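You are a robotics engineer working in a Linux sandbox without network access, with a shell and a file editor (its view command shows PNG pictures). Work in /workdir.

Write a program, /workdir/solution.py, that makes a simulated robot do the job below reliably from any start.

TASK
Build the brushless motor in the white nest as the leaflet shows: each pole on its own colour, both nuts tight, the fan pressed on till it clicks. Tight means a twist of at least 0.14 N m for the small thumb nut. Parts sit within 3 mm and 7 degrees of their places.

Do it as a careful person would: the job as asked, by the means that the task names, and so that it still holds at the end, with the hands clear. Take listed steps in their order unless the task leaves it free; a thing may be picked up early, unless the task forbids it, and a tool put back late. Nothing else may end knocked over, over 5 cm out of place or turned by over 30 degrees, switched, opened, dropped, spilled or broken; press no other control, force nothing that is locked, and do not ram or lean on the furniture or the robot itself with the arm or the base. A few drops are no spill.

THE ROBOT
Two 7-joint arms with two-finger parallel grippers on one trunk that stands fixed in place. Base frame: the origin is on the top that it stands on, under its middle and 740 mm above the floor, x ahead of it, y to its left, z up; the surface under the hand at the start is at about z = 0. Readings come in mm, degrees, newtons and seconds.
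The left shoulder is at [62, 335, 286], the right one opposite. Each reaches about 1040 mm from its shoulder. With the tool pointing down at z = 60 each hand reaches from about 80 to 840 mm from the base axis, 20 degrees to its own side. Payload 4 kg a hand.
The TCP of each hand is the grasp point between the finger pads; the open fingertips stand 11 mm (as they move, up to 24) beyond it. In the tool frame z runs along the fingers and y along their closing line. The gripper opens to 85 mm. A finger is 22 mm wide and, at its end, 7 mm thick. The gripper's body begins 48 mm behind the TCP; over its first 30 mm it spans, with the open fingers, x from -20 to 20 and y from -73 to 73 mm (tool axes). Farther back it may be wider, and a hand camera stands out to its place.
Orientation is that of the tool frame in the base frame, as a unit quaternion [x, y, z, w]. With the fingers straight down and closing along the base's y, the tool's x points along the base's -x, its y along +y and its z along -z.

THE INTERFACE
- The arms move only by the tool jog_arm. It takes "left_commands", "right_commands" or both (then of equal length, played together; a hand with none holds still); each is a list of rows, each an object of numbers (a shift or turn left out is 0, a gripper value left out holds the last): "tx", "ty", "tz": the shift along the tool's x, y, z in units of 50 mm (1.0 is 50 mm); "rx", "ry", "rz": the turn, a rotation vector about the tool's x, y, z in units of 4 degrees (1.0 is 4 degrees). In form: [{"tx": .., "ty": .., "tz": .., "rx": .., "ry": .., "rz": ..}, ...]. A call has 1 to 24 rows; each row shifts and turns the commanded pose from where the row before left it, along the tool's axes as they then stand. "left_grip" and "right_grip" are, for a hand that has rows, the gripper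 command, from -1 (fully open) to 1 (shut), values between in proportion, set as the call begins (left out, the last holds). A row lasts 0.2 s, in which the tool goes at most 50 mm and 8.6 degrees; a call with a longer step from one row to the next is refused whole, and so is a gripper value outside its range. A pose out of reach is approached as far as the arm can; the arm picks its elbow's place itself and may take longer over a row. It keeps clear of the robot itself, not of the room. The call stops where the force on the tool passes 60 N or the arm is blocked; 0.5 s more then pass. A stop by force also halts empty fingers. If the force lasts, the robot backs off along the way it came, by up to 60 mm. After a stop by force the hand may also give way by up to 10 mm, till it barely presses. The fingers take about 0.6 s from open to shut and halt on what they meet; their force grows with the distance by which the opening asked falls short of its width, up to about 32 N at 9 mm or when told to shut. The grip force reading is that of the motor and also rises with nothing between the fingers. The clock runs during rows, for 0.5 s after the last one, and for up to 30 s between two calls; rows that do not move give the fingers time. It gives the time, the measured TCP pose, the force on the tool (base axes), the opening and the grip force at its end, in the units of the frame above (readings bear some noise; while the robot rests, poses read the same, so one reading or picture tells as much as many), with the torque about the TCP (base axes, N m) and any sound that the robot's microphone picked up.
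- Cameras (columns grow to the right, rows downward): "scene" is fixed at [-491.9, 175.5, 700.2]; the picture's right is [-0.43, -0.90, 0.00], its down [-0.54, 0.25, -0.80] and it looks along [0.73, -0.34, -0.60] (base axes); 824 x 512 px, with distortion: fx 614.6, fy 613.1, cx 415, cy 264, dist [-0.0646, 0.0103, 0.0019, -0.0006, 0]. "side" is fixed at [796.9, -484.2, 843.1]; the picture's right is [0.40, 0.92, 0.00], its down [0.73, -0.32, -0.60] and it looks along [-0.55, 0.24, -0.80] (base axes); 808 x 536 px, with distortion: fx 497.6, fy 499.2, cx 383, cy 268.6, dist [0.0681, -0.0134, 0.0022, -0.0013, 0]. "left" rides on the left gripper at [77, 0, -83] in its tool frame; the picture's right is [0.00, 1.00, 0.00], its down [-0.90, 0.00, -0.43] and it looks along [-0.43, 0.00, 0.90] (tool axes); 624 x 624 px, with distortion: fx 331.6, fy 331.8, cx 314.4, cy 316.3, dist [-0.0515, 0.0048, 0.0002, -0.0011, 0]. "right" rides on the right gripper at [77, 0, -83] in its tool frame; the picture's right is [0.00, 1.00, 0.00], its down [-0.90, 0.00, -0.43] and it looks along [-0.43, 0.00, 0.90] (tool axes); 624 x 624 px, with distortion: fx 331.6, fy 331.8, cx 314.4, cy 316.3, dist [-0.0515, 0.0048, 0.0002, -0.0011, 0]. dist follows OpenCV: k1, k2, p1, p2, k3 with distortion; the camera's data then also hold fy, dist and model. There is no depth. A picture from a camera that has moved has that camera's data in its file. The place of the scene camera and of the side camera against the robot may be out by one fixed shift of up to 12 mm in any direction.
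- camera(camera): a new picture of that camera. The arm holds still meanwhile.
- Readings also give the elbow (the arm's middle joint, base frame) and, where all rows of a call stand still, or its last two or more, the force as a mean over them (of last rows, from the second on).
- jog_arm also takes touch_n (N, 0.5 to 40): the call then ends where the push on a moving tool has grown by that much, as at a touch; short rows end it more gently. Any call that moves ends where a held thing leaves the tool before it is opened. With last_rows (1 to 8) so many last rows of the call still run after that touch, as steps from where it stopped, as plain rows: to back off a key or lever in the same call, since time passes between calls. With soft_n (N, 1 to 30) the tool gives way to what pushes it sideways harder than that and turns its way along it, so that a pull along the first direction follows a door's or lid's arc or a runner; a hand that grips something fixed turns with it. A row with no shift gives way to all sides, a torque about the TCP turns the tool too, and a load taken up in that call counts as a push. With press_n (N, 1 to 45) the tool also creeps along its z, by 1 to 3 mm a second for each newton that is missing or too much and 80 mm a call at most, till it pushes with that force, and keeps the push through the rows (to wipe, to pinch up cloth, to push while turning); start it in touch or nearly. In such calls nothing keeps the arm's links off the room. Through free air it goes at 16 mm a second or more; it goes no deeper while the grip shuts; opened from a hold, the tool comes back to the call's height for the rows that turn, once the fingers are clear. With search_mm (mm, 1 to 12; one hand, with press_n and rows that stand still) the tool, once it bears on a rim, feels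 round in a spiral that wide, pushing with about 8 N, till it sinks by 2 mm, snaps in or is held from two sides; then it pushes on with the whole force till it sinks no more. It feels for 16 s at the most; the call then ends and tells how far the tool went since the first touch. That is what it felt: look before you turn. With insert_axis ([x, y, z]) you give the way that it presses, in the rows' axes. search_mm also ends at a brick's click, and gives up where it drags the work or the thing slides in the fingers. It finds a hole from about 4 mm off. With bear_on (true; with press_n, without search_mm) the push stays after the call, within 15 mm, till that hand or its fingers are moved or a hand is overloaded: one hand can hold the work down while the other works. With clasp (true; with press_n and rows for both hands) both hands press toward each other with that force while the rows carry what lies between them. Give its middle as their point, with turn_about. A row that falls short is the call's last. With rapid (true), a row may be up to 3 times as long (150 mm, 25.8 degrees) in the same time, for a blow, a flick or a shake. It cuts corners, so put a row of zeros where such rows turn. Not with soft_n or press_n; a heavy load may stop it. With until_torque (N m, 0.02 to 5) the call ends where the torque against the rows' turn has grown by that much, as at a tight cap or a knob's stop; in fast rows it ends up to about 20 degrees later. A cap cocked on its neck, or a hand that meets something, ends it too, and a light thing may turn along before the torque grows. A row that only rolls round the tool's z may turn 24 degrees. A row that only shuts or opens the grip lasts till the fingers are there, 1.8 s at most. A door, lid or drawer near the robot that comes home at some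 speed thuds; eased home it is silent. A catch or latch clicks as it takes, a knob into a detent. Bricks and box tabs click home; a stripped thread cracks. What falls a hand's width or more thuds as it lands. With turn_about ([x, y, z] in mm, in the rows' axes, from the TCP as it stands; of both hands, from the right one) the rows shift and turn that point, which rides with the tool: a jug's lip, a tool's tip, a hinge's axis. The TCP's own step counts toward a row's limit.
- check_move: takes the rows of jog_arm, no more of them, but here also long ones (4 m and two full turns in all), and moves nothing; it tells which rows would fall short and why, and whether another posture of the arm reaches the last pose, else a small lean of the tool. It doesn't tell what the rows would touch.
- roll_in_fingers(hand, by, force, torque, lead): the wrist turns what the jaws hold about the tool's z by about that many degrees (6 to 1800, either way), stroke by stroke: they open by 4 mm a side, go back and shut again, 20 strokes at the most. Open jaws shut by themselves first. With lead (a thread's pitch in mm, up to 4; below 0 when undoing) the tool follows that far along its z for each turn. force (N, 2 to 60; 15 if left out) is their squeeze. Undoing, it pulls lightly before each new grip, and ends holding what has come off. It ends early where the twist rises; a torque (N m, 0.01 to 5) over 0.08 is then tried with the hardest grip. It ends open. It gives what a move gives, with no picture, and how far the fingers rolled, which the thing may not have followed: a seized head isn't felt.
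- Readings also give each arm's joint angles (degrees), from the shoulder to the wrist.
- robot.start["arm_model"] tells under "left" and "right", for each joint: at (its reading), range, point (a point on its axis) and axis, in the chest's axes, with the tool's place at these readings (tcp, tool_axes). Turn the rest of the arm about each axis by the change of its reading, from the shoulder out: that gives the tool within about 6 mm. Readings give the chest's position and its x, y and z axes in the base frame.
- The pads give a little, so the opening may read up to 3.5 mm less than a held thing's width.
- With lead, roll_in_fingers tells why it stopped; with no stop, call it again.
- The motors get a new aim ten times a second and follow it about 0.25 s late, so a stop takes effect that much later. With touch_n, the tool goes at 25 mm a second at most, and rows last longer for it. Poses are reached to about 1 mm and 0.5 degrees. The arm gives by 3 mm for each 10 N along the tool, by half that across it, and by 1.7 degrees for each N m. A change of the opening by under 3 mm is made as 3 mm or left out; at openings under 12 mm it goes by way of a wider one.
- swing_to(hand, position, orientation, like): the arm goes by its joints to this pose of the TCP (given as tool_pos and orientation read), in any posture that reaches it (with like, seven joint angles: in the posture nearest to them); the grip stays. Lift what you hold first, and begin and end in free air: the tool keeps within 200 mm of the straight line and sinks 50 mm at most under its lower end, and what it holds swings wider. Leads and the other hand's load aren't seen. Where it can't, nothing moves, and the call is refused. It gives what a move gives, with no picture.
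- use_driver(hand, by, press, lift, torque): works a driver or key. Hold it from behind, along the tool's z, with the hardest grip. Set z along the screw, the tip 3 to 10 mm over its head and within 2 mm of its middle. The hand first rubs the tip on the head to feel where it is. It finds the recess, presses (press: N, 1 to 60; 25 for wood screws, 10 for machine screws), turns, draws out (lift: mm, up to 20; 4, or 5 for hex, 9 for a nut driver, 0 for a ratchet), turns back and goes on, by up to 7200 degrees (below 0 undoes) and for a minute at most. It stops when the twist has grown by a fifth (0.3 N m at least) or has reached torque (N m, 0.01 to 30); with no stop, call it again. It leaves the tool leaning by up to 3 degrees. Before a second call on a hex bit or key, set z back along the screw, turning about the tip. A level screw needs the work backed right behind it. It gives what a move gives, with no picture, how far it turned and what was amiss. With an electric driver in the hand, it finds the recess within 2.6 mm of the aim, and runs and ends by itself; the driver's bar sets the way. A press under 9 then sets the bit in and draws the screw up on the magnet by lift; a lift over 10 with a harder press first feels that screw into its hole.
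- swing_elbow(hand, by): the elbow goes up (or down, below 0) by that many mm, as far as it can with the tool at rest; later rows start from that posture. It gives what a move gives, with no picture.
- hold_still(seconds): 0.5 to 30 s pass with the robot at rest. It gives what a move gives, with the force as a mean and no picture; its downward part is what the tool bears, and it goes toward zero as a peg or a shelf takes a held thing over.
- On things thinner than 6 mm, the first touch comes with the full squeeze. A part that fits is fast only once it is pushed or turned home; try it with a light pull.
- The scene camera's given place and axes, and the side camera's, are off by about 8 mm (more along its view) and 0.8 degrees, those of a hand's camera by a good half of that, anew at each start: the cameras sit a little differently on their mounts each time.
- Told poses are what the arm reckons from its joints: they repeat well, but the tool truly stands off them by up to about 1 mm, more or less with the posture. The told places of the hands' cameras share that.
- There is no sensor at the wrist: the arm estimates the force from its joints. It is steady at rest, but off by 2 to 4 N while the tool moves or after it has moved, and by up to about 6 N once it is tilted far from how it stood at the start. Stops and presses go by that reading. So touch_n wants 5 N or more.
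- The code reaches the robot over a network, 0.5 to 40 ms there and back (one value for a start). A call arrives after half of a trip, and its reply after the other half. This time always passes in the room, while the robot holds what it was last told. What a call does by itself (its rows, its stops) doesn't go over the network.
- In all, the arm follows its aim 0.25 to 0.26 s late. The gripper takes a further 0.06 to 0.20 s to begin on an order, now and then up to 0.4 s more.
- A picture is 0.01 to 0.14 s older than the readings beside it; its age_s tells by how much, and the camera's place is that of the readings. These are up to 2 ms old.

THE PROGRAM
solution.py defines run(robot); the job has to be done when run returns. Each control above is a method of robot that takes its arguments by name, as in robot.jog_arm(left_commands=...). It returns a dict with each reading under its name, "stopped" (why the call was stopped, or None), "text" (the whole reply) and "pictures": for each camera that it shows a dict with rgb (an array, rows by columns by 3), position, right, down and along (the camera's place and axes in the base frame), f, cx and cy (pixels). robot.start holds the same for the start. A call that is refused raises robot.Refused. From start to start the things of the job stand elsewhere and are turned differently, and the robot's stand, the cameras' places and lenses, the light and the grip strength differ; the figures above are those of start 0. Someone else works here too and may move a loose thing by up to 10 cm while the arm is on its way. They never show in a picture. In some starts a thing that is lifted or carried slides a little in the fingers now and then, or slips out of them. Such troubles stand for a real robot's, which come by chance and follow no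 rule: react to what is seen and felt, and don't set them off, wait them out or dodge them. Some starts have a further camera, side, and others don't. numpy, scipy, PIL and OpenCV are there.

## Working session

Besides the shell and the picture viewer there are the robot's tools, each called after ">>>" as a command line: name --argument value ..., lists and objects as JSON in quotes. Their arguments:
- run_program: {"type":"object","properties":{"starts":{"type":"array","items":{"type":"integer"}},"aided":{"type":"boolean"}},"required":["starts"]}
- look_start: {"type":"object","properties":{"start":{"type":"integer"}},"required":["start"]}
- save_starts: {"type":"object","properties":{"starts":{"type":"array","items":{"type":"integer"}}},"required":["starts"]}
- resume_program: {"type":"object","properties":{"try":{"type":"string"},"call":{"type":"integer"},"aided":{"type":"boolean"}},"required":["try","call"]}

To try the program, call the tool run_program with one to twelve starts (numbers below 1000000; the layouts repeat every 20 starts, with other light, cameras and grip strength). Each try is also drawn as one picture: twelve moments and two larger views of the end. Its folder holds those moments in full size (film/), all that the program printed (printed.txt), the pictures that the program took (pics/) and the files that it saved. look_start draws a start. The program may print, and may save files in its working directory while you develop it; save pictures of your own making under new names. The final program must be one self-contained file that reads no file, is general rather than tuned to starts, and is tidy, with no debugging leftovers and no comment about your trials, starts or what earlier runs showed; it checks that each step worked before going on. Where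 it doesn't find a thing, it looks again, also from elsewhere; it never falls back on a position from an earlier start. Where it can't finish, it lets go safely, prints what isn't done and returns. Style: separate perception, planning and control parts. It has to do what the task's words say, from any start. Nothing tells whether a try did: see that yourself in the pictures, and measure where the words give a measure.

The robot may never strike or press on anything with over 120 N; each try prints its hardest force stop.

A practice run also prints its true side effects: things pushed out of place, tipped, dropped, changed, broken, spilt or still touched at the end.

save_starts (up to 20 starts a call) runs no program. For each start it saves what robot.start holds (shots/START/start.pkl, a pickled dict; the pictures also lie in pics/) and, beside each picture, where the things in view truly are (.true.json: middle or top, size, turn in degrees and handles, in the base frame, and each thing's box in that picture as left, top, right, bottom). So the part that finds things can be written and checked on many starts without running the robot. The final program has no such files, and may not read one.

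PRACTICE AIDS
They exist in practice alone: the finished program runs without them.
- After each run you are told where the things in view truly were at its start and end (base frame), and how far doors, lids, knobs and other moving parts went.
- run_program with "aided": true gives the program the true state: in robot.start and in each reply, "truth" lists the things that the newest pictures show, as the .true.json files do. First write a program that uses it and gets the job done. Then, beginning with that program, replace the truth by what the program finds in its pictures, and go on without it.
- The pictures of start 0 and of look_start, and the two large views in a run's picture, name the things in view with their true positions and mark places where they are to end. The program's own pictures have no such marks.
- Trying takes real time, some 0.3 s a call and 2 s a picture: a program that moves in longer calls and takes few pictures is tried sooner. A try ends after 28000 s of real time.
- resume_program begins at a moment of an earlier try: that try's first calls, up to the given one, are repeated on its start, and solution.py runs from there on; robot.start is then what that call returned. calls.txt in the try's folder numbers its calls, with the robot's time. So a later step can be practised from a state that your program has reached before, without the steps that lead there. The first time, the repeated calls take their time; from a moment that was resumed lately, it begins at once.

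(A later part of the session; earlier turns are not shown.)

```bash
cd /workdir; wc -l src/*.py; diff -r src tmp/src_045 && echo same; cat src/f_job.py
```

```text
   162 src/a_base.py
   261 src/b_vision.py
   246 src/c_models.py
   345 src/c_search.py
   552 src/d_plan.py
   153 src/e_control.py
   406 src/f_job.py
  2125 total
same
# ======================================================================================
# The job
# ======================================================================================

# Where a hand looks over the bench from: distance and bearing from its shoulder, and its turn.
POSTS = ((200, 80, 60), (260, 0, 60), (200, 0, 90), (420, -40, 0), (260, 20, -90), (200, -60, -60), (200, -120, -90))
# Where it looks at the empty nest from: shift to the side, height and turn.
NEST_POSTS = ((0, 230, 0), (0, 130, -75), (45, 130, 0), (0, 90, 0), (-45, 130, 0), (0, 130, 75))
# The shifts to try, in this order, where a part catches on the way into its seat.
SHIFTS = [np.zeros(3)] + [radius * heading(angle + 45 * ring) for ring, radius in enumerate((0.9, 1.3, 2.0))
                          for angle in (0, 180, 90, 270)]
FASTENED = (BEARING, NUT, FAN)      # these are pressed or screwed on, and never taken off again
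NUT_TORQUE, NUT_LEAD = 0.2, 0.8
PRESS_FORCE = 50.0
MOST_TRIES = 6                      # in a row that bring the motor no further


class Job:
    def __init__(self, robot):
        self.robot = robot
        self.hands = [Hand(robot, side) for side in ("left", "right")]
        self.busy = self.hands[0]
        self.scene = Scene([hand.arm.shoulder for hand in self.hands])
        self.steps = []
        self.done = set()           # the seats whose parts sit as they should
        self.surveys = 0

    def build(self):
        """Works through the leaflet; after any trouble it looks again and goes on from there."""
        tries = most_done = 0
        while tries < MOST_TRIES:
            try:
                self.get_free()
                self.get_ready()
                for seats in self.steps:
                    self.fill(seats)
                break
            except (Trouble, self.robot.Refused) as trouble:
                print("Trouble:", trouble)
                tries = 1 if len(self.done) > most_done else tries + 1
                most_done = max(most_done, len(self.done))
        self.stand_clear()
        left = [seat.kind.name for seats in self.steps for seat in seats if seat not in self.done]
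        print("The motor is built." if self.steps and not left else "Not done: " + (", ".join(left) or "everything"))

    def fill(self, seats):
        """Does one step of the leaflet, and checks it part by part."""
        while waiting := [seat for seat in seats if seat not in self.done]:
            seat = next((seat for seat in waiting if seat in self.scene.seated), None)
            if seat is None:
                plan = self.fetch([seat for seat in waiting if not seat.late] or waiting)
                seat, nest = plan.seat, self.put_in(plan.hand, plan.seat, plan.pose)
            else:
                nest = self.come_over(self.busy, seat)
            if seat.kind is NUT:
                self.tighten(self.busy, nest @ seat.pose)
            elif seat.kind in FASTENED:
                self.press_home(self.busy, seat, nest)
            self.done.add(seat)
            self.forget_shunned()
            self.check(self.busy, seats, nest)

    def forget_shunned(self):
        for hand in self.hands:
            hand.arm.shunned = []

    # ---- Looking over the bench ----

    def nest_post(self, hand, aside, height, turn):
        yaw = bearing_of(self.scene.nest.p - hand.arm.shoulder) + 180
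        return pointing_down(self.scene.nest.p + height * UP + aside * heading(yaw + 90), yaw + turn)

    def park(self, hand):
        hand.travel(self.scene, post(hand.arm, *PARKED))

    def use(self, hand):
        """Only one hand is over the bench at a time."""
        if self.busy is not hand:
            self.park(self.busy)
        self.busy = hand

    def look_from(self, hand, poses):
        self.use(hand)
        hand.set_opening(0)
        views = []
        for pose in poses:
            with contextlib.suppress(NoWay):
                hand.travel(self.scene, pose)
                views.append(hand.look())
        return views

    def in_turn(self):
        return sorted(self.hands, key=lambda hand: hand is not self.busy)

    def survey(self):
        """Pictures of the whole bench, each time from slightly different places."""
        shift = (0, 12, -12, 6, -6)[self.surveys % 5]
        self.surveys += 1
        views = []
        for hand in self.in_turn():
            poses = [post(hand.arm, radius, azimuth + shift, turn) for radius, azimuth, turn in POSTS]
            if hand.nest is not None:
                poses.append(self.nest_post(hand, 0, 200, -60 * hand.arm.sign))
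            views += self.look_from(hand, poses[::-1] if hand is self.busy and hand.nest else poses)
        return views

    def calibrate(self, hand, views):
        """Finds how the hand's camera truly sits, and with it the nest; gives the new pictures."""
        near = self.look_from(hand, [self.nest_post(hand, *post) for post in NEST_POSTS])
        rim = self.scene.nest @ circle(40, NEST_TOP)
        views = near + [view for view in views if view.mount is hand.mount and view.shows(rim)]
        hand.mount.true = hand.mount.told
        fit = fit_pose(NEST.model, self.scene.nest, views, reaches=(20, 14, 10, 8, 8, 8, 5),
                       mount_freedom=(9, 9, 9, 0.5, 0.5, 0.5))
        if len(near) < 4 or fit.score < 0.6:
            raise Trouble("the pictures of the nest do not agree")
        hand.nest = self.scene.nest = fit.pose
        return near

    def get_ready(self):
        """Finds out where everything is."""
        scene = self.scene
        if scene.bare is None:
            for hand in self.hands:
                hand.move(hand.aim.at_height(max(POST_HEIGHT, hand.aim.p[2])))
            self.use(self.hands[1])
        astray = self.examine(self.busy) if self.steps else []
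        views = self.survey()
        if scene.bare is None:
            scene.find_nest_and_leaflet(views)
            if scene.nest is None or scene.leaflet is None:
                raise Trouble("the nest or the leaflet was not found")
            for hand in self.in_turn():
                views += self.calibrate(hand, views)[:1]
            scene.find_nest_and_leaflet(views, keep_nest=True)
        if scene.find_parts(views, astray) and self.surveys == 1:
            scene.find_parts(views + self.survey(), astray)
        if not self.steps:
            flanges = [thing for thing in scene.loose if thing.kind is FRONT_FLANGE]
            if not flanges:
                raise Trouble("the front flange was not found")
            self.steps = leaflet_steps(pocket_colours(flanges[0], views))

    # ---- Taking a part and setting it down ----

    def fetch(self, seats):
        """Takes the part for one of these seats, by way of free places where need be; gives the plan for it."""
        for _ in range(10):
            plan = plan_carry(self.scene, self.hands, self.busy, seats)
            if plan is None:
                self.forget_shunned()
                raise Trouble(f"no {seats[0].kind.name} was found that a hand can take")
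            try:
                if not self.approach(plan.hand, plan.thing, plan.grip):
                    continue
                self.reach(plan.hand, plan.thing, plan.grip)
            except NoWay:
                continue
            if plan.pushes:
                self.push(plan.hand, plan.thing, plan.pose)
                continue
            self.take(plan.hand, plan.thing, plan.grip)
            if plan.seat is not None:
                return plan
            self.set_down(plan.hand, plan.pose)
        raise Trouble(f"the {seats[0].kind.name} would not come into a good grip")

    def approach(self, hand, thing, grip):
        """Goes near a thing and looks at it; tells whether it lies as the plan took it to."""
        self.use(hand)
        hand.set_opening(grip.opening)
        hand.travel(self.scene, grip.approach(thing))
        view = hand.look()
        doubt = 1.3 if grip.pitch > -25 else 3      # from low down, a part looks much the same either way up
        fit = self.scene.fit_thing(thing, [view], self.scene.in_front(thing, view), (12, 8, 5, 3, 2), doubt)
        if fit.score < 0.45 or fit.length < 30:
            raise Trouble(f"the {thing.kind.name} is not where it was")
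        before, thing.pose = thing.pose, true_to_tabs(thing.kind, fit.pose, view)
        return norm(thing.pose.p - before.p) < 5 and norm(rotvec(thing.pose.R @ before.R.T)) < 8

    def reach(self, hand, thing, grip):
        hand.move(grip.approach(thing))
        try:
            hand.reach_down(grip.tool(thing))
        except NoWay:
            hand.move(grip.approach(thing))
            raise

    def push(self, hand, thing, pose):
        """Slides a thing over the mat to about this pose."""
        start, shift = hand.pose, (pose.p - thing.pose.p) * (1, 1, 0)
        hand.move(hand.aim.shifted(shift), 5, touch_n=10)
        thing.pose = self.scene.on_floor(Thing(thing.kind, thing.pose.shifted(0.95 * (hand.pose.p - start.p)))).pose
        hand.move(hand.pose.shifted(-4 * shift / norm(shift)))
        hand.move(hand.aim.raised(thing.points[:, 2].max() + 15), 15)

    def take(self, hand, thing, grip):
        if not hand.close_on(grip.pinch.width):
            raise Trouble(f"the fingers did not close on the {thing.kind.name}")
        hand.load, hand.stance = grip.held(thing, hand.pose), thing.kind.resting(thing.pose.R)
        self.scene.loose.remove(thing)
        self.measure_load(hand, hand.look(), lifted=False)
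        hand.move(hand.aim.shifted(grip.lifted(thing).p - grip.tool(thing).p))

    def measure_load(self, hand, view, lifted):
        """Finds how the part sits in the fingers: closing shifts it sideways, and later it may sink or turn."""
        def fit_from(sunk, *freedom):
            return fit_pose(load.kind.outlines(pose), pose.raised(-sunk), [view], (*freedom, 0, 0, 2),
                            (8, 6, 4, 2.5, 2), axes=upright((0, 0, 0), view.tool.yaw).R)

        load, pose = hand.load, view.tool @ hand.load.pose
        fit, enough = fit_from(0, 0.15, 0.1, 3) if lifted else fit_from(0, 2, 0.5, 0.1), 0.4
        if lifted and fit.score < 0.35:     # it has slid a long way
            fits = [fit_from(sunk, 1.5, 0.1, 3) for sunk in np.arange(0, overlap(load), 5)]
            fit, enough = max(fits, key=lambda fit: fit.score), 0.55
        if fit.score > enough:
            load.pose = view.tool.inv @ true_to_tabs(load.kind, fit.pose, view)

    def carry(self, hand, pose, others):
        """Brings the held part over a pose or, where no way leads there, over one of the others; gives that pose."""
        for _ in range(6):
            if pose := pose or easiest_end(self.scene, hand, others):
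                with contextlib.suppress(NoWay):
                    hand.travel(self.scene, hover_pose(self.scene, hand.load, pose))
                    return pose
            pose = None
        raise Trouble(f"no way was found for the {hand.load.kind.name}")

    def set_down(self, hand, pose=None):
        """Sets the held part down on the mat, at this pose or any free one."""
        pose = self.carry(hand, pose, places_aside(self.scene, hand))
        self.measure_load(hand, hand.look(), lifted=True)
        hand.home_in((pose @ hand.load.pose.inv).raised(5))
        if not hand.feel_down(12, step=1.0):
            raise Trouble(f"the {hand.load.kind.name} did not touch the mat")
        self.scene.loose.append(Thing(hand.load.kind, landing(hand.load.kind, pose)))
        depth = fingertip(0) - (hand.load.points[:, 2].min() - 8)
        hand.release(12)
        hand.move(hand.aim @ Pose((0, 0, -depth)), 15)

    # ---- Fitting a part ----

    def put_in(self, hand, seat, pose):
        """Puts the held part into its seat; gives the nest's pose as the hand finds it from there."""
        scene = self.scene
        pose = self.carry(hand, pose, seat.poses(scene.nest))
        view = hand.look()
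        self.measure_load(hand, view, lifted=True)
        nest = scene.nest_in([view], hand.nest, Thing(seat.kind, view.tool @ hand.load.pose))
        pose = nest @ scene.nest.inv @ pose
        for either in self.hands:
            either.sounds = ""
        self.lower(hand, seat, pose, nest)
        scene.seated[seat] = Thing(seat.kind, pose)
        if seat.kind is not NUT:
            hand.release(6)
        return nest

    def lower(self, hand, seat, pose, nest):
        """Lowers the held part to a pose, feeling about where it catches on the way."""
        height, play, rest = seat.entry + 3, seat.play, hand.force[2]
        tool = pose @ hand.load.pose.inv
        if any(map(seat.adjoins, self.scene.seated)):
            # The gap is wider further out. The fingertips land on the neighbours, and the pole slides on by itself.
            hand.home_in(tool.shifted(3 * nest.R @ seat.pose.R[:, 0]).raised(height))
            hand.feel_down(height - 17)
            height, play = hand.pose.p[2] - tool.p[2], 13
        for shift in SHIFTS:
            hand.home_in(tool.shifted(shift).raised(height))
            hand.feel_down(height + 3)
            started = seat.kind is BEARING and hand.push_to(tool.shifted(shift), 14, rest) > 1
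            height = hand.pose.p[2] - tool.p[2]
            if started or height < play:
                return
            hand.move(hand.pose.raised(2))
            self.measure_load(hand, hand.look(), lifted=True)
            tool, height = pose @ hand.load.pose.inv, height + 1
        raise Trouble(f"the {seat.kind.name} does not go into its seat")

    def come_over(self, hand, seat):
        """Goes above a part that is in its seat but not yet fast; gives the nest's pose as found from there."""
        above = self.nest_post(hand, 0, seat.pose.p[2] + seat.entry + seat.kind.height + 40, 0)
        hand.travel(self.scene, above.shifted(self.scene.nest.R @ seat.pose.p * (1, 1, 0)))
        return self.scene.nest_in([hand.look()], hand.nest)

    def tighten(self, hand, place):
        """Runs a nut down its stud till the twist is reached twice in a row."""
        if hand.load is not None:
            hand.roll(by=270, lead=NUT_LEAD, torque=NUT_TORQUE)
        tight = 0
        for _ in range(10):
            hand.set_opening(30)
            hand.reach_down(pointing_down(place @ (0, 0, fingertip(20) + 3), hand.pose.yaw))
            tight = tight + 1 if "torque" in hand.roll(by=540, lead=NUT_LEAD, torque=NUT_TORQUE) else 0
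            if tight == 2:
                return
            if hand.opening < 10:
                break
        raise Trouble("the nut does not get tight")

    def press_home(self, hand, seat, nest):
        """Presses the bearing down with a fingertip on each side of the shaft, or the fan by its hub."""
        kind, opening = seat.kind, 10 if seat.kind is BEARING else 0
        tool = Pose(nest @ seat.pose @ (0, 0, kind.height + fingertip(opening)), hand.aim.R)
        hand.move(hand.pose.at_height(tool.p[2] + seat.entry + 5), 15)
        hand.set_opening(opening)
        hand.home_in(tool.raised(seat.entry + 2))
        rest = hand.force[2]
        hand.feel_down(seat.entry + 5)
        hand.push_to(tool, PRESS_FORCE, rest)
        if abs(hand.pose.p[2] - tool.p[2]) > 2.5:
            raise Trouble(f"the {kind.name} did not go home")
        if kind is FAN and not any(either.sounds for either in self.hands):
            raise Trouble("the fan did not click")

    # ---- Checking the motor ----

    def check(self, hand, seats, nest):
        """Takes the fingers up off the motor and makes sure that the parts of this step sit right."""
        top = max(thing.points[:, 2].max() for thing in self.scene.built)
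        hand.move(hand.pose.at_height(max(hand.pose.p[2] + 5, top + fingertip(0) + 12)), 15)
        view, done = hand.look(), set(self.done)
        if not all(shows_in_place(seat.kind, nest @ seat.pose, view) for seat in done.intersection(seats)):
            self.examine(hand, seats)
            if not done <= self.done:
                raise Trouble(f"a {next(iter(done - self.done)).kind.name} is not in its seat")

    def examine(self, hand, seats=None):
        """Inspects the step in hand and sets leaning poles upright; gives the parts that are astray even so."""
        seats = seats or next((seats for seats in self.steps if not self.done.issuperset(seats)), self.steps[-1])
        nest, astray = self.inspect(hand, seats)
        leaning = [seat for seat, thing in astray.items() if thing.kind in POLES.values() and thing.bottom < 50
                   and all(other.kind is not ROTOR for other in self.scene.built)]
        for seat in leaning:
            self.straighten(hand, seat, nest)
        return list((self.inspect(hand, seats)[1] if leaning else astray).values())

    def inspect(self, hand, seats):
        """Looks at the motor from three sides, at one step and at what shows below it.

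        Gives the nest's pose, and for each seat on which a part sits askew that part.
        """
        scene = self.scene
        top = max(seat.pose.p[2] + seat.entry + seat.kind.height for seat in [*scene.seated, *seats])
        views = self.look_from(hand, [self.nest_post(hand, 0, top + 32, turn) for turn in (0, -75, 75)])
        if len(views) < 2:
            raise Trouble("the motor could not be looked at")
        nest, astray = scene.nest_in(views, hand.nest), {}
        for seats in self.steps[self.steps.index(seats)::-1]:
            found = {seat: find_over(seat.kind, nest @ seat.pose, seat.entry, views) for seat in seats}
            for seat, pose in found.items():
                if thing := self.judge(seat, nest @ seat.pose, pose):
                    astray[seat] = thing
            if any(found.values()) and seats[0].kind is not ROTOR:
                break
        return nest, astray

    def judge(self, seat, place, pose):
        """Notes whether a seat is filled, from the pose at which its part was seen; gives a part that is astray."""
        kind = seat.kind
        home = pose is not None and displacement(kind, pose, place) < 2.8
        started = pose is not None and kind in FASTENED and norm(pose.p[:2] - place.p[:2]) < 2.5
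        if not home:
            self.done.discard(seat)
        elif kind not in FASTENED:
            self.done.add(seat)
        if home or started:
            self.scene.seated[seat] = Thing(kind, place)
            return None
        self.scene.seated.pop(seat, None)
        top = kind.height * UP
        return pose and Thing(kind, upright(pose @ top - top, pose.yaw))

    def straighten(self, hand, seat, nest):
        """Pushes a pole that leans outwards back upright, slowly, with the pad of one open finger."""
        outwards = nest.R @ seat.pose.R[:, 0]
        turn = wrap(bearing_of(outwards) + 90 - self.nest_post(hand, 0, 0, 0).yaw, 180)
        tool = Pose(nest @ (0, 0, 64 + fingertip(85)) - 42.5 * outwards, self.nest_post(hand, 0, 0, turn).R)
        hand.set_opening(85)
        hand.travel(self.scene, tool.shifted(50 * outwards).raised(60))
        hand.reach_down(tool.shifted(50 * outwards))
        hand.move(tool.shifted(25.3 * outwards), 1, touch_n=8)
        hand.move(tool.shifted(35 * outwards), 3)
        hand.move(hand.aim.raised(60), 15)

    # ---- Getting out of trouble ----

    def get_free(self):
        """Takes the working hand up and empties it, so that the bench can be looked over."""
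        hand = self.busy
        hand.jog([{}, {}])
        if hand.load is None:
            hand.set_opening(max(hand.opening + 4, min(hand.width + 6, hand.opening + 18)))
        lowest = hand.pose.p[2] - fingertip(0) - (0 if hand.load is None else hand.load.kind.height)
        hand.move(hand.pose.raised(max(135 - lowest, 0)), 15)
        if hand.load is not None:
            self.set_down(hand)

    def stand_clear(self):
        with contextlib.suppress(Trouble, self.robot.Refused):
            self.get_free()
            self.park(self.busy)


def run(robot):
    Job(robot).build()
```

```bash
cd /workdir; cat src/c_models.py
```

```text
# ======================================================================================
# Perception: what the parts look like. Each has its origin in the middle of its foot.
# ======================================================================================

NEST_TOP = 32.0
STUD_X = 36.0
POLE_RADIUS = 19.0          # from the motor's axis to the middle of a pole
PAINTS = {"red": RED, "yellow": YELLOW, "blue": BLUE}
ON_ITS_SIDE, UPSIDE_DOWN = rot(y=90), rot(x=180)


class Pinch:
    """Where on a part the fingers may close: the pads' middle, their line and the width.

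    Fingers that come turned by `skew` turn the part into line as they close.
    """

    def __init__(self, centre, axis, width, skew=0.0):
        self.centre, self.axis, self.width, self.skew = vec(*centre), axis, width, skew


def all_round(z, width, x=0.0):
    return [Pinch((x, 0, z), heading(angle), width) for angle in range(0, 180, 15)]


class Kind:
    """A kind of thing: the outlines that it shows, its rough shape, and where to grip it.

    It is fitted by one of its `holds`; `others` serve to move it about. It looks the same
    when turned by `period`. Besides upright, it may come to rest as in `lying`. Where other
    outlines show once it is built in, or when it lies on its side, `top` and `side` give them.
    """

    def __init__(self, name, model, blocks, holds=(), others=(), count=1, period=15, lying=(), top=None, side=None):
        self.name, self.model, self.blocks, self.count, self.period = name, model, blocks, count, period
        self.top, self.side = top or model, side or model
        self.holds, self.pinches = holds, [*holds, *others]
        self.points = np.concatenate([block.points for block in blocks])
        self.height, self.width = self.points[:, 2].max(), np.ptp(self.points[:, 1])
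        self.stances = [self.resting(R) for R in (np.eye(3), *lying)]

    def outlines(self, pose):
        return self.side if 45 < pose.tilt < 135 else self.model

    def resting(self, R):
        """The pose in which it rests on the level 0, turned by R, with its middle over the origin."""
        return Pose(R @ UP * (-self.height / 2, -self.height / 2, 0) - (self.points @ R.T)[:, 2].min() * UP, R)


class Thing:
    """A thing of some kind at some pose."""

    def __init__(self, kind, pose):
        self.kind, self.pose = kind, pose

    @property
    def blocks(self):
        return [block.at(self.pose) for block in self.kind.blocks]

    @property
    def points(self):
        return self.pose @ self.kind.points

    @property
    def solids(self):
        return [block.points for block in self.blocks]

    @property
    def middle(self):
        return self.pose @ (0, 0, self.kind.height / 2)

    @property
    def bottom(self):
        return self.points[:, 2].min()

    @property
    def stands(self):
        return self.pose.tilt < 6

    def overlaps(self, other):
        """Whether the two would take up the same place on the bench."""
        hulls = [cv2.convexHull(thing.points[:, :2].astype(np.float32)) for thing in (self, other)]
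        return cv2.intersectConvexConvex(*hulls)[0] > 0.25 * min(map(cv2.contourArea, hulls))


def near_side(points, eye):
    return np.sum(points * (eye - points) * (1, 1, 0), 1) > 0


def seen_from(low, high):
    """Picks the points from which the eye is so many degrees above the part's level."""
    def where(points, eye):
        elevation = np.degrees(np.arcsin((eye[2] - points[:, 2]) / norm(eye - points)))
        return (low <= elevation) & (elevation <= high)
    return where


ABOVE, BESIDE, BELOW = seen_from(30, 90), seen_from(-45, 40), seen_from(-90, -30)


def nest_kind():
    outlines, blocks = [], []
    section = ((0, 0), (5.9, 0), (5.9, 6), (2, 6), (0, 4.1))
    for x, y in itertools.product((1, -1), repeat=2):
        pose = upright((28.5 * x, 14.6 * y, NEST_TOP), bearing_of(heading(54.3) * (x, y, 0)))
        outlines.append(Outline(pose @ [(out, end, z) for out, z in section for end in (-7.95, 7.95)], DARK))
        blocks.append(Block(0, 0, 6, 3, (3, 8), pose, BLACK))
    blocks += [Block(47, 0, NEST_TOP, paint=GREY), Block(0, 0, 9, half=(59, 52), paint=GREY)]
    return Kind("nest", outlines, blocks, period=180)


def diamond(z0, z1):
    return np.r_[cylinder(28, z0, z1), cylinder(7, z0, z1, STUD_X), cylinder(7, z0, z1, -STUD_X)]


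def diamond_blocks(height):
    return [Block(radius, 0, height, half=(half, 0), paint=GREY) for radius, half in ((28, 0), (18, 18), (7, STUD_X))]


def front_flange_kind():
    floor, rim = 8.2, 14.0

    def in_pocket(points, eye):
        return (np.abs(wrap(np.degrees(np.arctan2(points[:, 1], points[:, 0])), 60)) > 9) & ABOVE(points, eye)

    def mid_rib(points, eye):
        return (np.abs(norm(points[:, :2]) - 18) < 3.2) & ABOVE(points, eye)

    posts = [Block(radius, z0, z1, x, paint=paint) for x in (STUD_X, -STUD_X)
             for radius, z0, z1, paint in ((5, 8, 57, GREY), (3, 57, 73, 0))]
    hiders = [post.points for post in posts]
    outlines = [Outline(cylinder(12.8, floor, rim - 1), dull, in_pocket, hiders),
                Outline(circle(23.4, floor), vivid, lambda *seen: in_pocket(*seen) & ~near_side(*seen), hiders),
                Outline(circle(23.7, rim), vivid, lambda *seen: in_pocket(*seen) & near_side(*seen), hiders)]
    for angle in range(0, 360, 60):
        rib = np.r_[box(12, 24, -1.0, 1.0, floor, rim - 1), box(12, 24, -0.4, 0.4, rim, rim)]
        outlines.append(Outline(rib @ rot(z=angle).T, dull, mid_rib, hiders))
    base, not_above = diamond(0, 8), seen_from(-90, 30)
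    outlines += [Outline(solid, PALE, not_above, [base])
                 for solid in (cylinder(24.5, 8, rim), cylinder(3.1, 8, 57, STUD_X), cylinder(3.1, 8, 57, -STUD_X))]
    blocks = [Block(24, 8, 10, paint=RED | YELLOW | BLUE), Block(13, 8, rim), *diamond_blocks(8), *posts]
    return Kind("front flange", outlines, blocks, [Pinch((0, 0, 7.2), heading(90), 56)],
                all_round(48, 9.5, STUD_X) + all_round(48, 9.5, -STUD_X), period=180, lying=[rot(y=111) @ rot(z=90)])


def wedge(inner, outer, gap, z0, z1):
    """A piece of a pole, which fills a sixth of a ring; its x runs outwards."""
    end = np.radians(30) - np.arcsin(gap / outer)
    half = inner * np.tan(np.radians(30)) - gap / np.cos(np.radians(30))
    arc = [(outer * np.cos(a), outer * np.sin(a)) for a in np.linspace(-end, end, 9)]
    return prism(arc + [(inner, half), (inner, -half)], z0, z1) - (POLE_RADIUS, 0, 0)


def pole_kind(colour):
    def cap_shows(points, eye):
        return near_side(points, eye) | (eye[2] > 32) | (points[:, 2] > 32.2)

    def foot_shows(points, eye):
        broadside = (eye[2] < 0.5 * norm(eye[:2])) & (points[:, 2] < 7.4)
        return (near_side(points, eye) | (eye[2] < 7) | broadside) & (eye[2] < 1.2 * norm(eye[:2]))

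    cap = wedge(13, 24.8, 0.35, 32, 36)
    foot = np.r_[wedge(13.5, 23.3, 1.4, 0, 6), wedge(13, 24.8, 0.35, 6, 7.6)]
    outlines = [Outline(cap, HUES[colour], cap_shows), Outline(foot, HUES[colour], foot_shows)]
    blocks = [Block(4, z0, z1, half=(2, 8), paint=paint)
              for z0, z1, paint in ((32, 36, PAINTS[colour]), (0, 7, PAINTS[colour]), (7, 32, GREY | BLACK | COPPER))]
    others = [*(Pinch((0, 0, 22), heading(0), 12, skew) for skew in (0, 20, -20)),
              *(Pinch((2.6, 0, z), heading(90), 24) for z in (22, 27, 15)),
              *(Pinch((x, 0, 18), UP, 36) for x in (2.5, -2.5))]
    return Kind(colour + " pole", outlines, blocks, [Pinch((0, 0, 32), heading(0), 12)], others,
                count=2, period=360, lying=[*(ON_ITS_SIDE @ rot(z=roll) for roll in (0, 180, 120, -120)), UPSIDE_DOWN],
                top=[Outline(cap, HUES[colour], lambda points, _: points[:, 2] > 35.9)])


def rotor_kind():
    magnet, sleeve, collar = cylinder(11.4, 33, 55.5), cylinder(7, 26, 33), cylinder(3.3, 56, 72.5)
    outlines = [Outline(magnet, DARK, seen_from(40, 90)), Outline(magnet, DARK, BESIDE, [sleeve, collar]),
                Outline(sleeve, brassy, BESIDE, [magnet]), Outline(collar, PALE, BESIDE, [magnet]),
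                Outline(cylinder(2.35, 0, 28), PALE, BESIDE, [sleeve]),
                Outline(cylinder(2.35, 70, 100), PALE, BESIDE, [collar])]
    blocks = [Block(11.5, 33, 56, paint=BLACK), Block(7, 26, 33, paint=YELLOW), Block(4.2, 56, 72.5),
              Block(3, 0, 26), Block(3, 72.5, 100)]
    return Kind("rotor", outlines, blocks, all_round(84, 6), [*all_round(44.5, 23), *all_round(14, 6)],
                lying=[ON_ITS_SIDE],
                top=[Outline(circle(4.5, 70), LIGHT, near_side),
                     Outline(cylinder(2.8, 72, 100), DARK, lambda points, _: abs(points[:, 2] - 86.5) < 11.5)])


def rear_flange_kind():
    outlines = [Outline(diamond(9, 9), PALE, ABOVE), Outline(diamond(0, 0), PALE, BELOW),
                Outline(circle(4.35, 9), DARK, ABOVE), Outline(circle(5.1, 4.5), DARK, BELOW),
                Outline(circle(12.3, 0), DARK, BELOW)]
    outlines += [Outline(circle(r, z, x), DARK, where)
                 for x in (STUD_X, -STUD_X) for r, z, where in ((2.9, 9, ABOVE), (3.7, 0, BELOW))]
    return Kind("rear flange", outlines, diamond_blocks(9), [Pinch((0, 0, 7.5), heading(90), 56)],
                [Pinch((0, 0, 4.5), heading(90 + angle), 56) for angle in (-25, 25)], period=180, lying=[UPSIDE_DOWN])


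def nut_kind():
    def far_side(points, eye):
        """The near wall mirrors the mat."""
        return ~near_side(points, eye) & ~BESIDE(points, eye)

    head, boss = cylinder(9.75, 4.2, 12.7), cylinder(5.8, 0, 4.2)
    outlines = [Outline(head, HUES["yellow"], far_side, [boss]), Outline(head, brassy, BESIDE, [boss]),
                Outline(boss, brassy, behind=[head]), Outline(circle(2.65, 13), DARK, ABOVE),
                Outline(circle(3.1, 1.8), DARK, BELOW),
                *(Outline(circle(6.1, z), measure, lambda *seen: BELOW(*seen) & near_side(*seen))
                  for z, measure in ((1, LIGHT), (4.5, DARK)))]
    return Kind("thumb nut", outlines, [Block(10, 4, 13, paint=YELLOW), Block(5.7, 0, 4, paint=YELLOW)],
                all_round(9.5, 20), count=2, lying=[ON_ITS_SIDE, UPSIDE_DOWN],
                side=[Outline(head, olive, behind=[boss]), Outline(boss, olive, behind=[head])])


NEST = nest_kind()
FRONT_FLANGE = front_flange_kind()
POLES = {colour: pole_kind(colour) for colour in PAINTS}
ROTOR, REAR_FLANGE, NUT = rotor_kind(), rear_flange_kind(), nut_kind()
RING = Kind("connection ring",
            [Outline(cylinder(23.9, 3.8, 10.6), WARM),
             Outline(circle(7, 10.8), DARK, ABOVE), Outline(circle(13.6, 10.8), DARK, ABOVE),
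             Outline(circle(8.9, 0), DARK, BELOW), Outline(circle(11.2, 0), LIGHT, BELOW)],
            [Block(24, 4, 11.5, paint=COPPER), Block(11.5, 0, 4)], all_round(10, 48), period=30, lying=[UPSIDE_DOWN])
HOUSING = Kind("housing", [Outline(cylinder(28, 0, 47.6), DARK)], [Block(28, 0, 48, paint=BLACK)], all_round(24, 56),
               [*all_round(36, 56), Pinch((-19, 0, 24), UP, 48)], lying=[ON_ITS_SIDE])
BEARING = Kind("bearing", [Outline(circle(r, z), measure, where) for r, measure in ((9.2, DARK), (5.4, LIGHT))
                           for z, where in ((7, seen_from(20, 90)), (0, seen_from(-90, -20)))],
               [Block(11, 0, 7, paint=GREY | BLACK)], all_round(7.2, 22), lying=[ON_ITS_SIDE])
FAN = Kind("fan", [Outline(cylinder(21.9, 0, 2), PALE, lambda *seen: near_side(*seen) | BELOW(*seen)),
                   Outline(circle(3.1, 1), DARK, BELOW)],
           [Block(22, 0, 8, paint=GREY), Block(21, 8, 15)], all_round(7.2, 44), lying=[UPSIDE_DOWN])
KINDS = [FRONT_FLANGE, *POLES.values(), ROTOR, RING, HOUSING, BEARING, REAR_FLANGE, NUT, FAN]

STAND_TOP = 6.0
STAND = Kind("stand", [Outline(box(-25, 25, -25, 25, 0, STAND_TOP), PALE), Outline(cylinder(11.4, 38, 61.5), DARK)],
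             [Block(0, 0, STAND_TOP, half=(25, 25), paint=GREY), Block(14, 0, 34)], period=90)
TRAY = Kind("tray", [Outline(box(-82.5, 82.5, -54.5, 54.5, 0, 4), PALE)],
            [Block(0, 0, 4, half=(82.5, 54.5), paint=GREY)], period=180)
TRAY_RIMS = [Block(0, 0, 9, half=(15, 8.5), pose=Pose((x, y, 0))) for x in (-51, 0, 51) for y in (-28.5, 28.5)]
SLOPE = Pose(R=rot(y=-60))
LEAFLET = Kind("leaflet", [Outline(SLOPE @ box(0, 306, -210, 210, 0, 0), PALE)],
               [Block(0, -120, 0, 153, (153, 210), SLOPE)])
MAST_BLOCKS = [Block(46, 0, 46, -7), Block(36, 46, 92, -3), Block(8, 90, 117, -28, (73, 15)), Block(33, 88, 123, -78),
               Block(20, 0, 700, pose=Pose((0, 0, 100), rot(y=-14.5)))]
```

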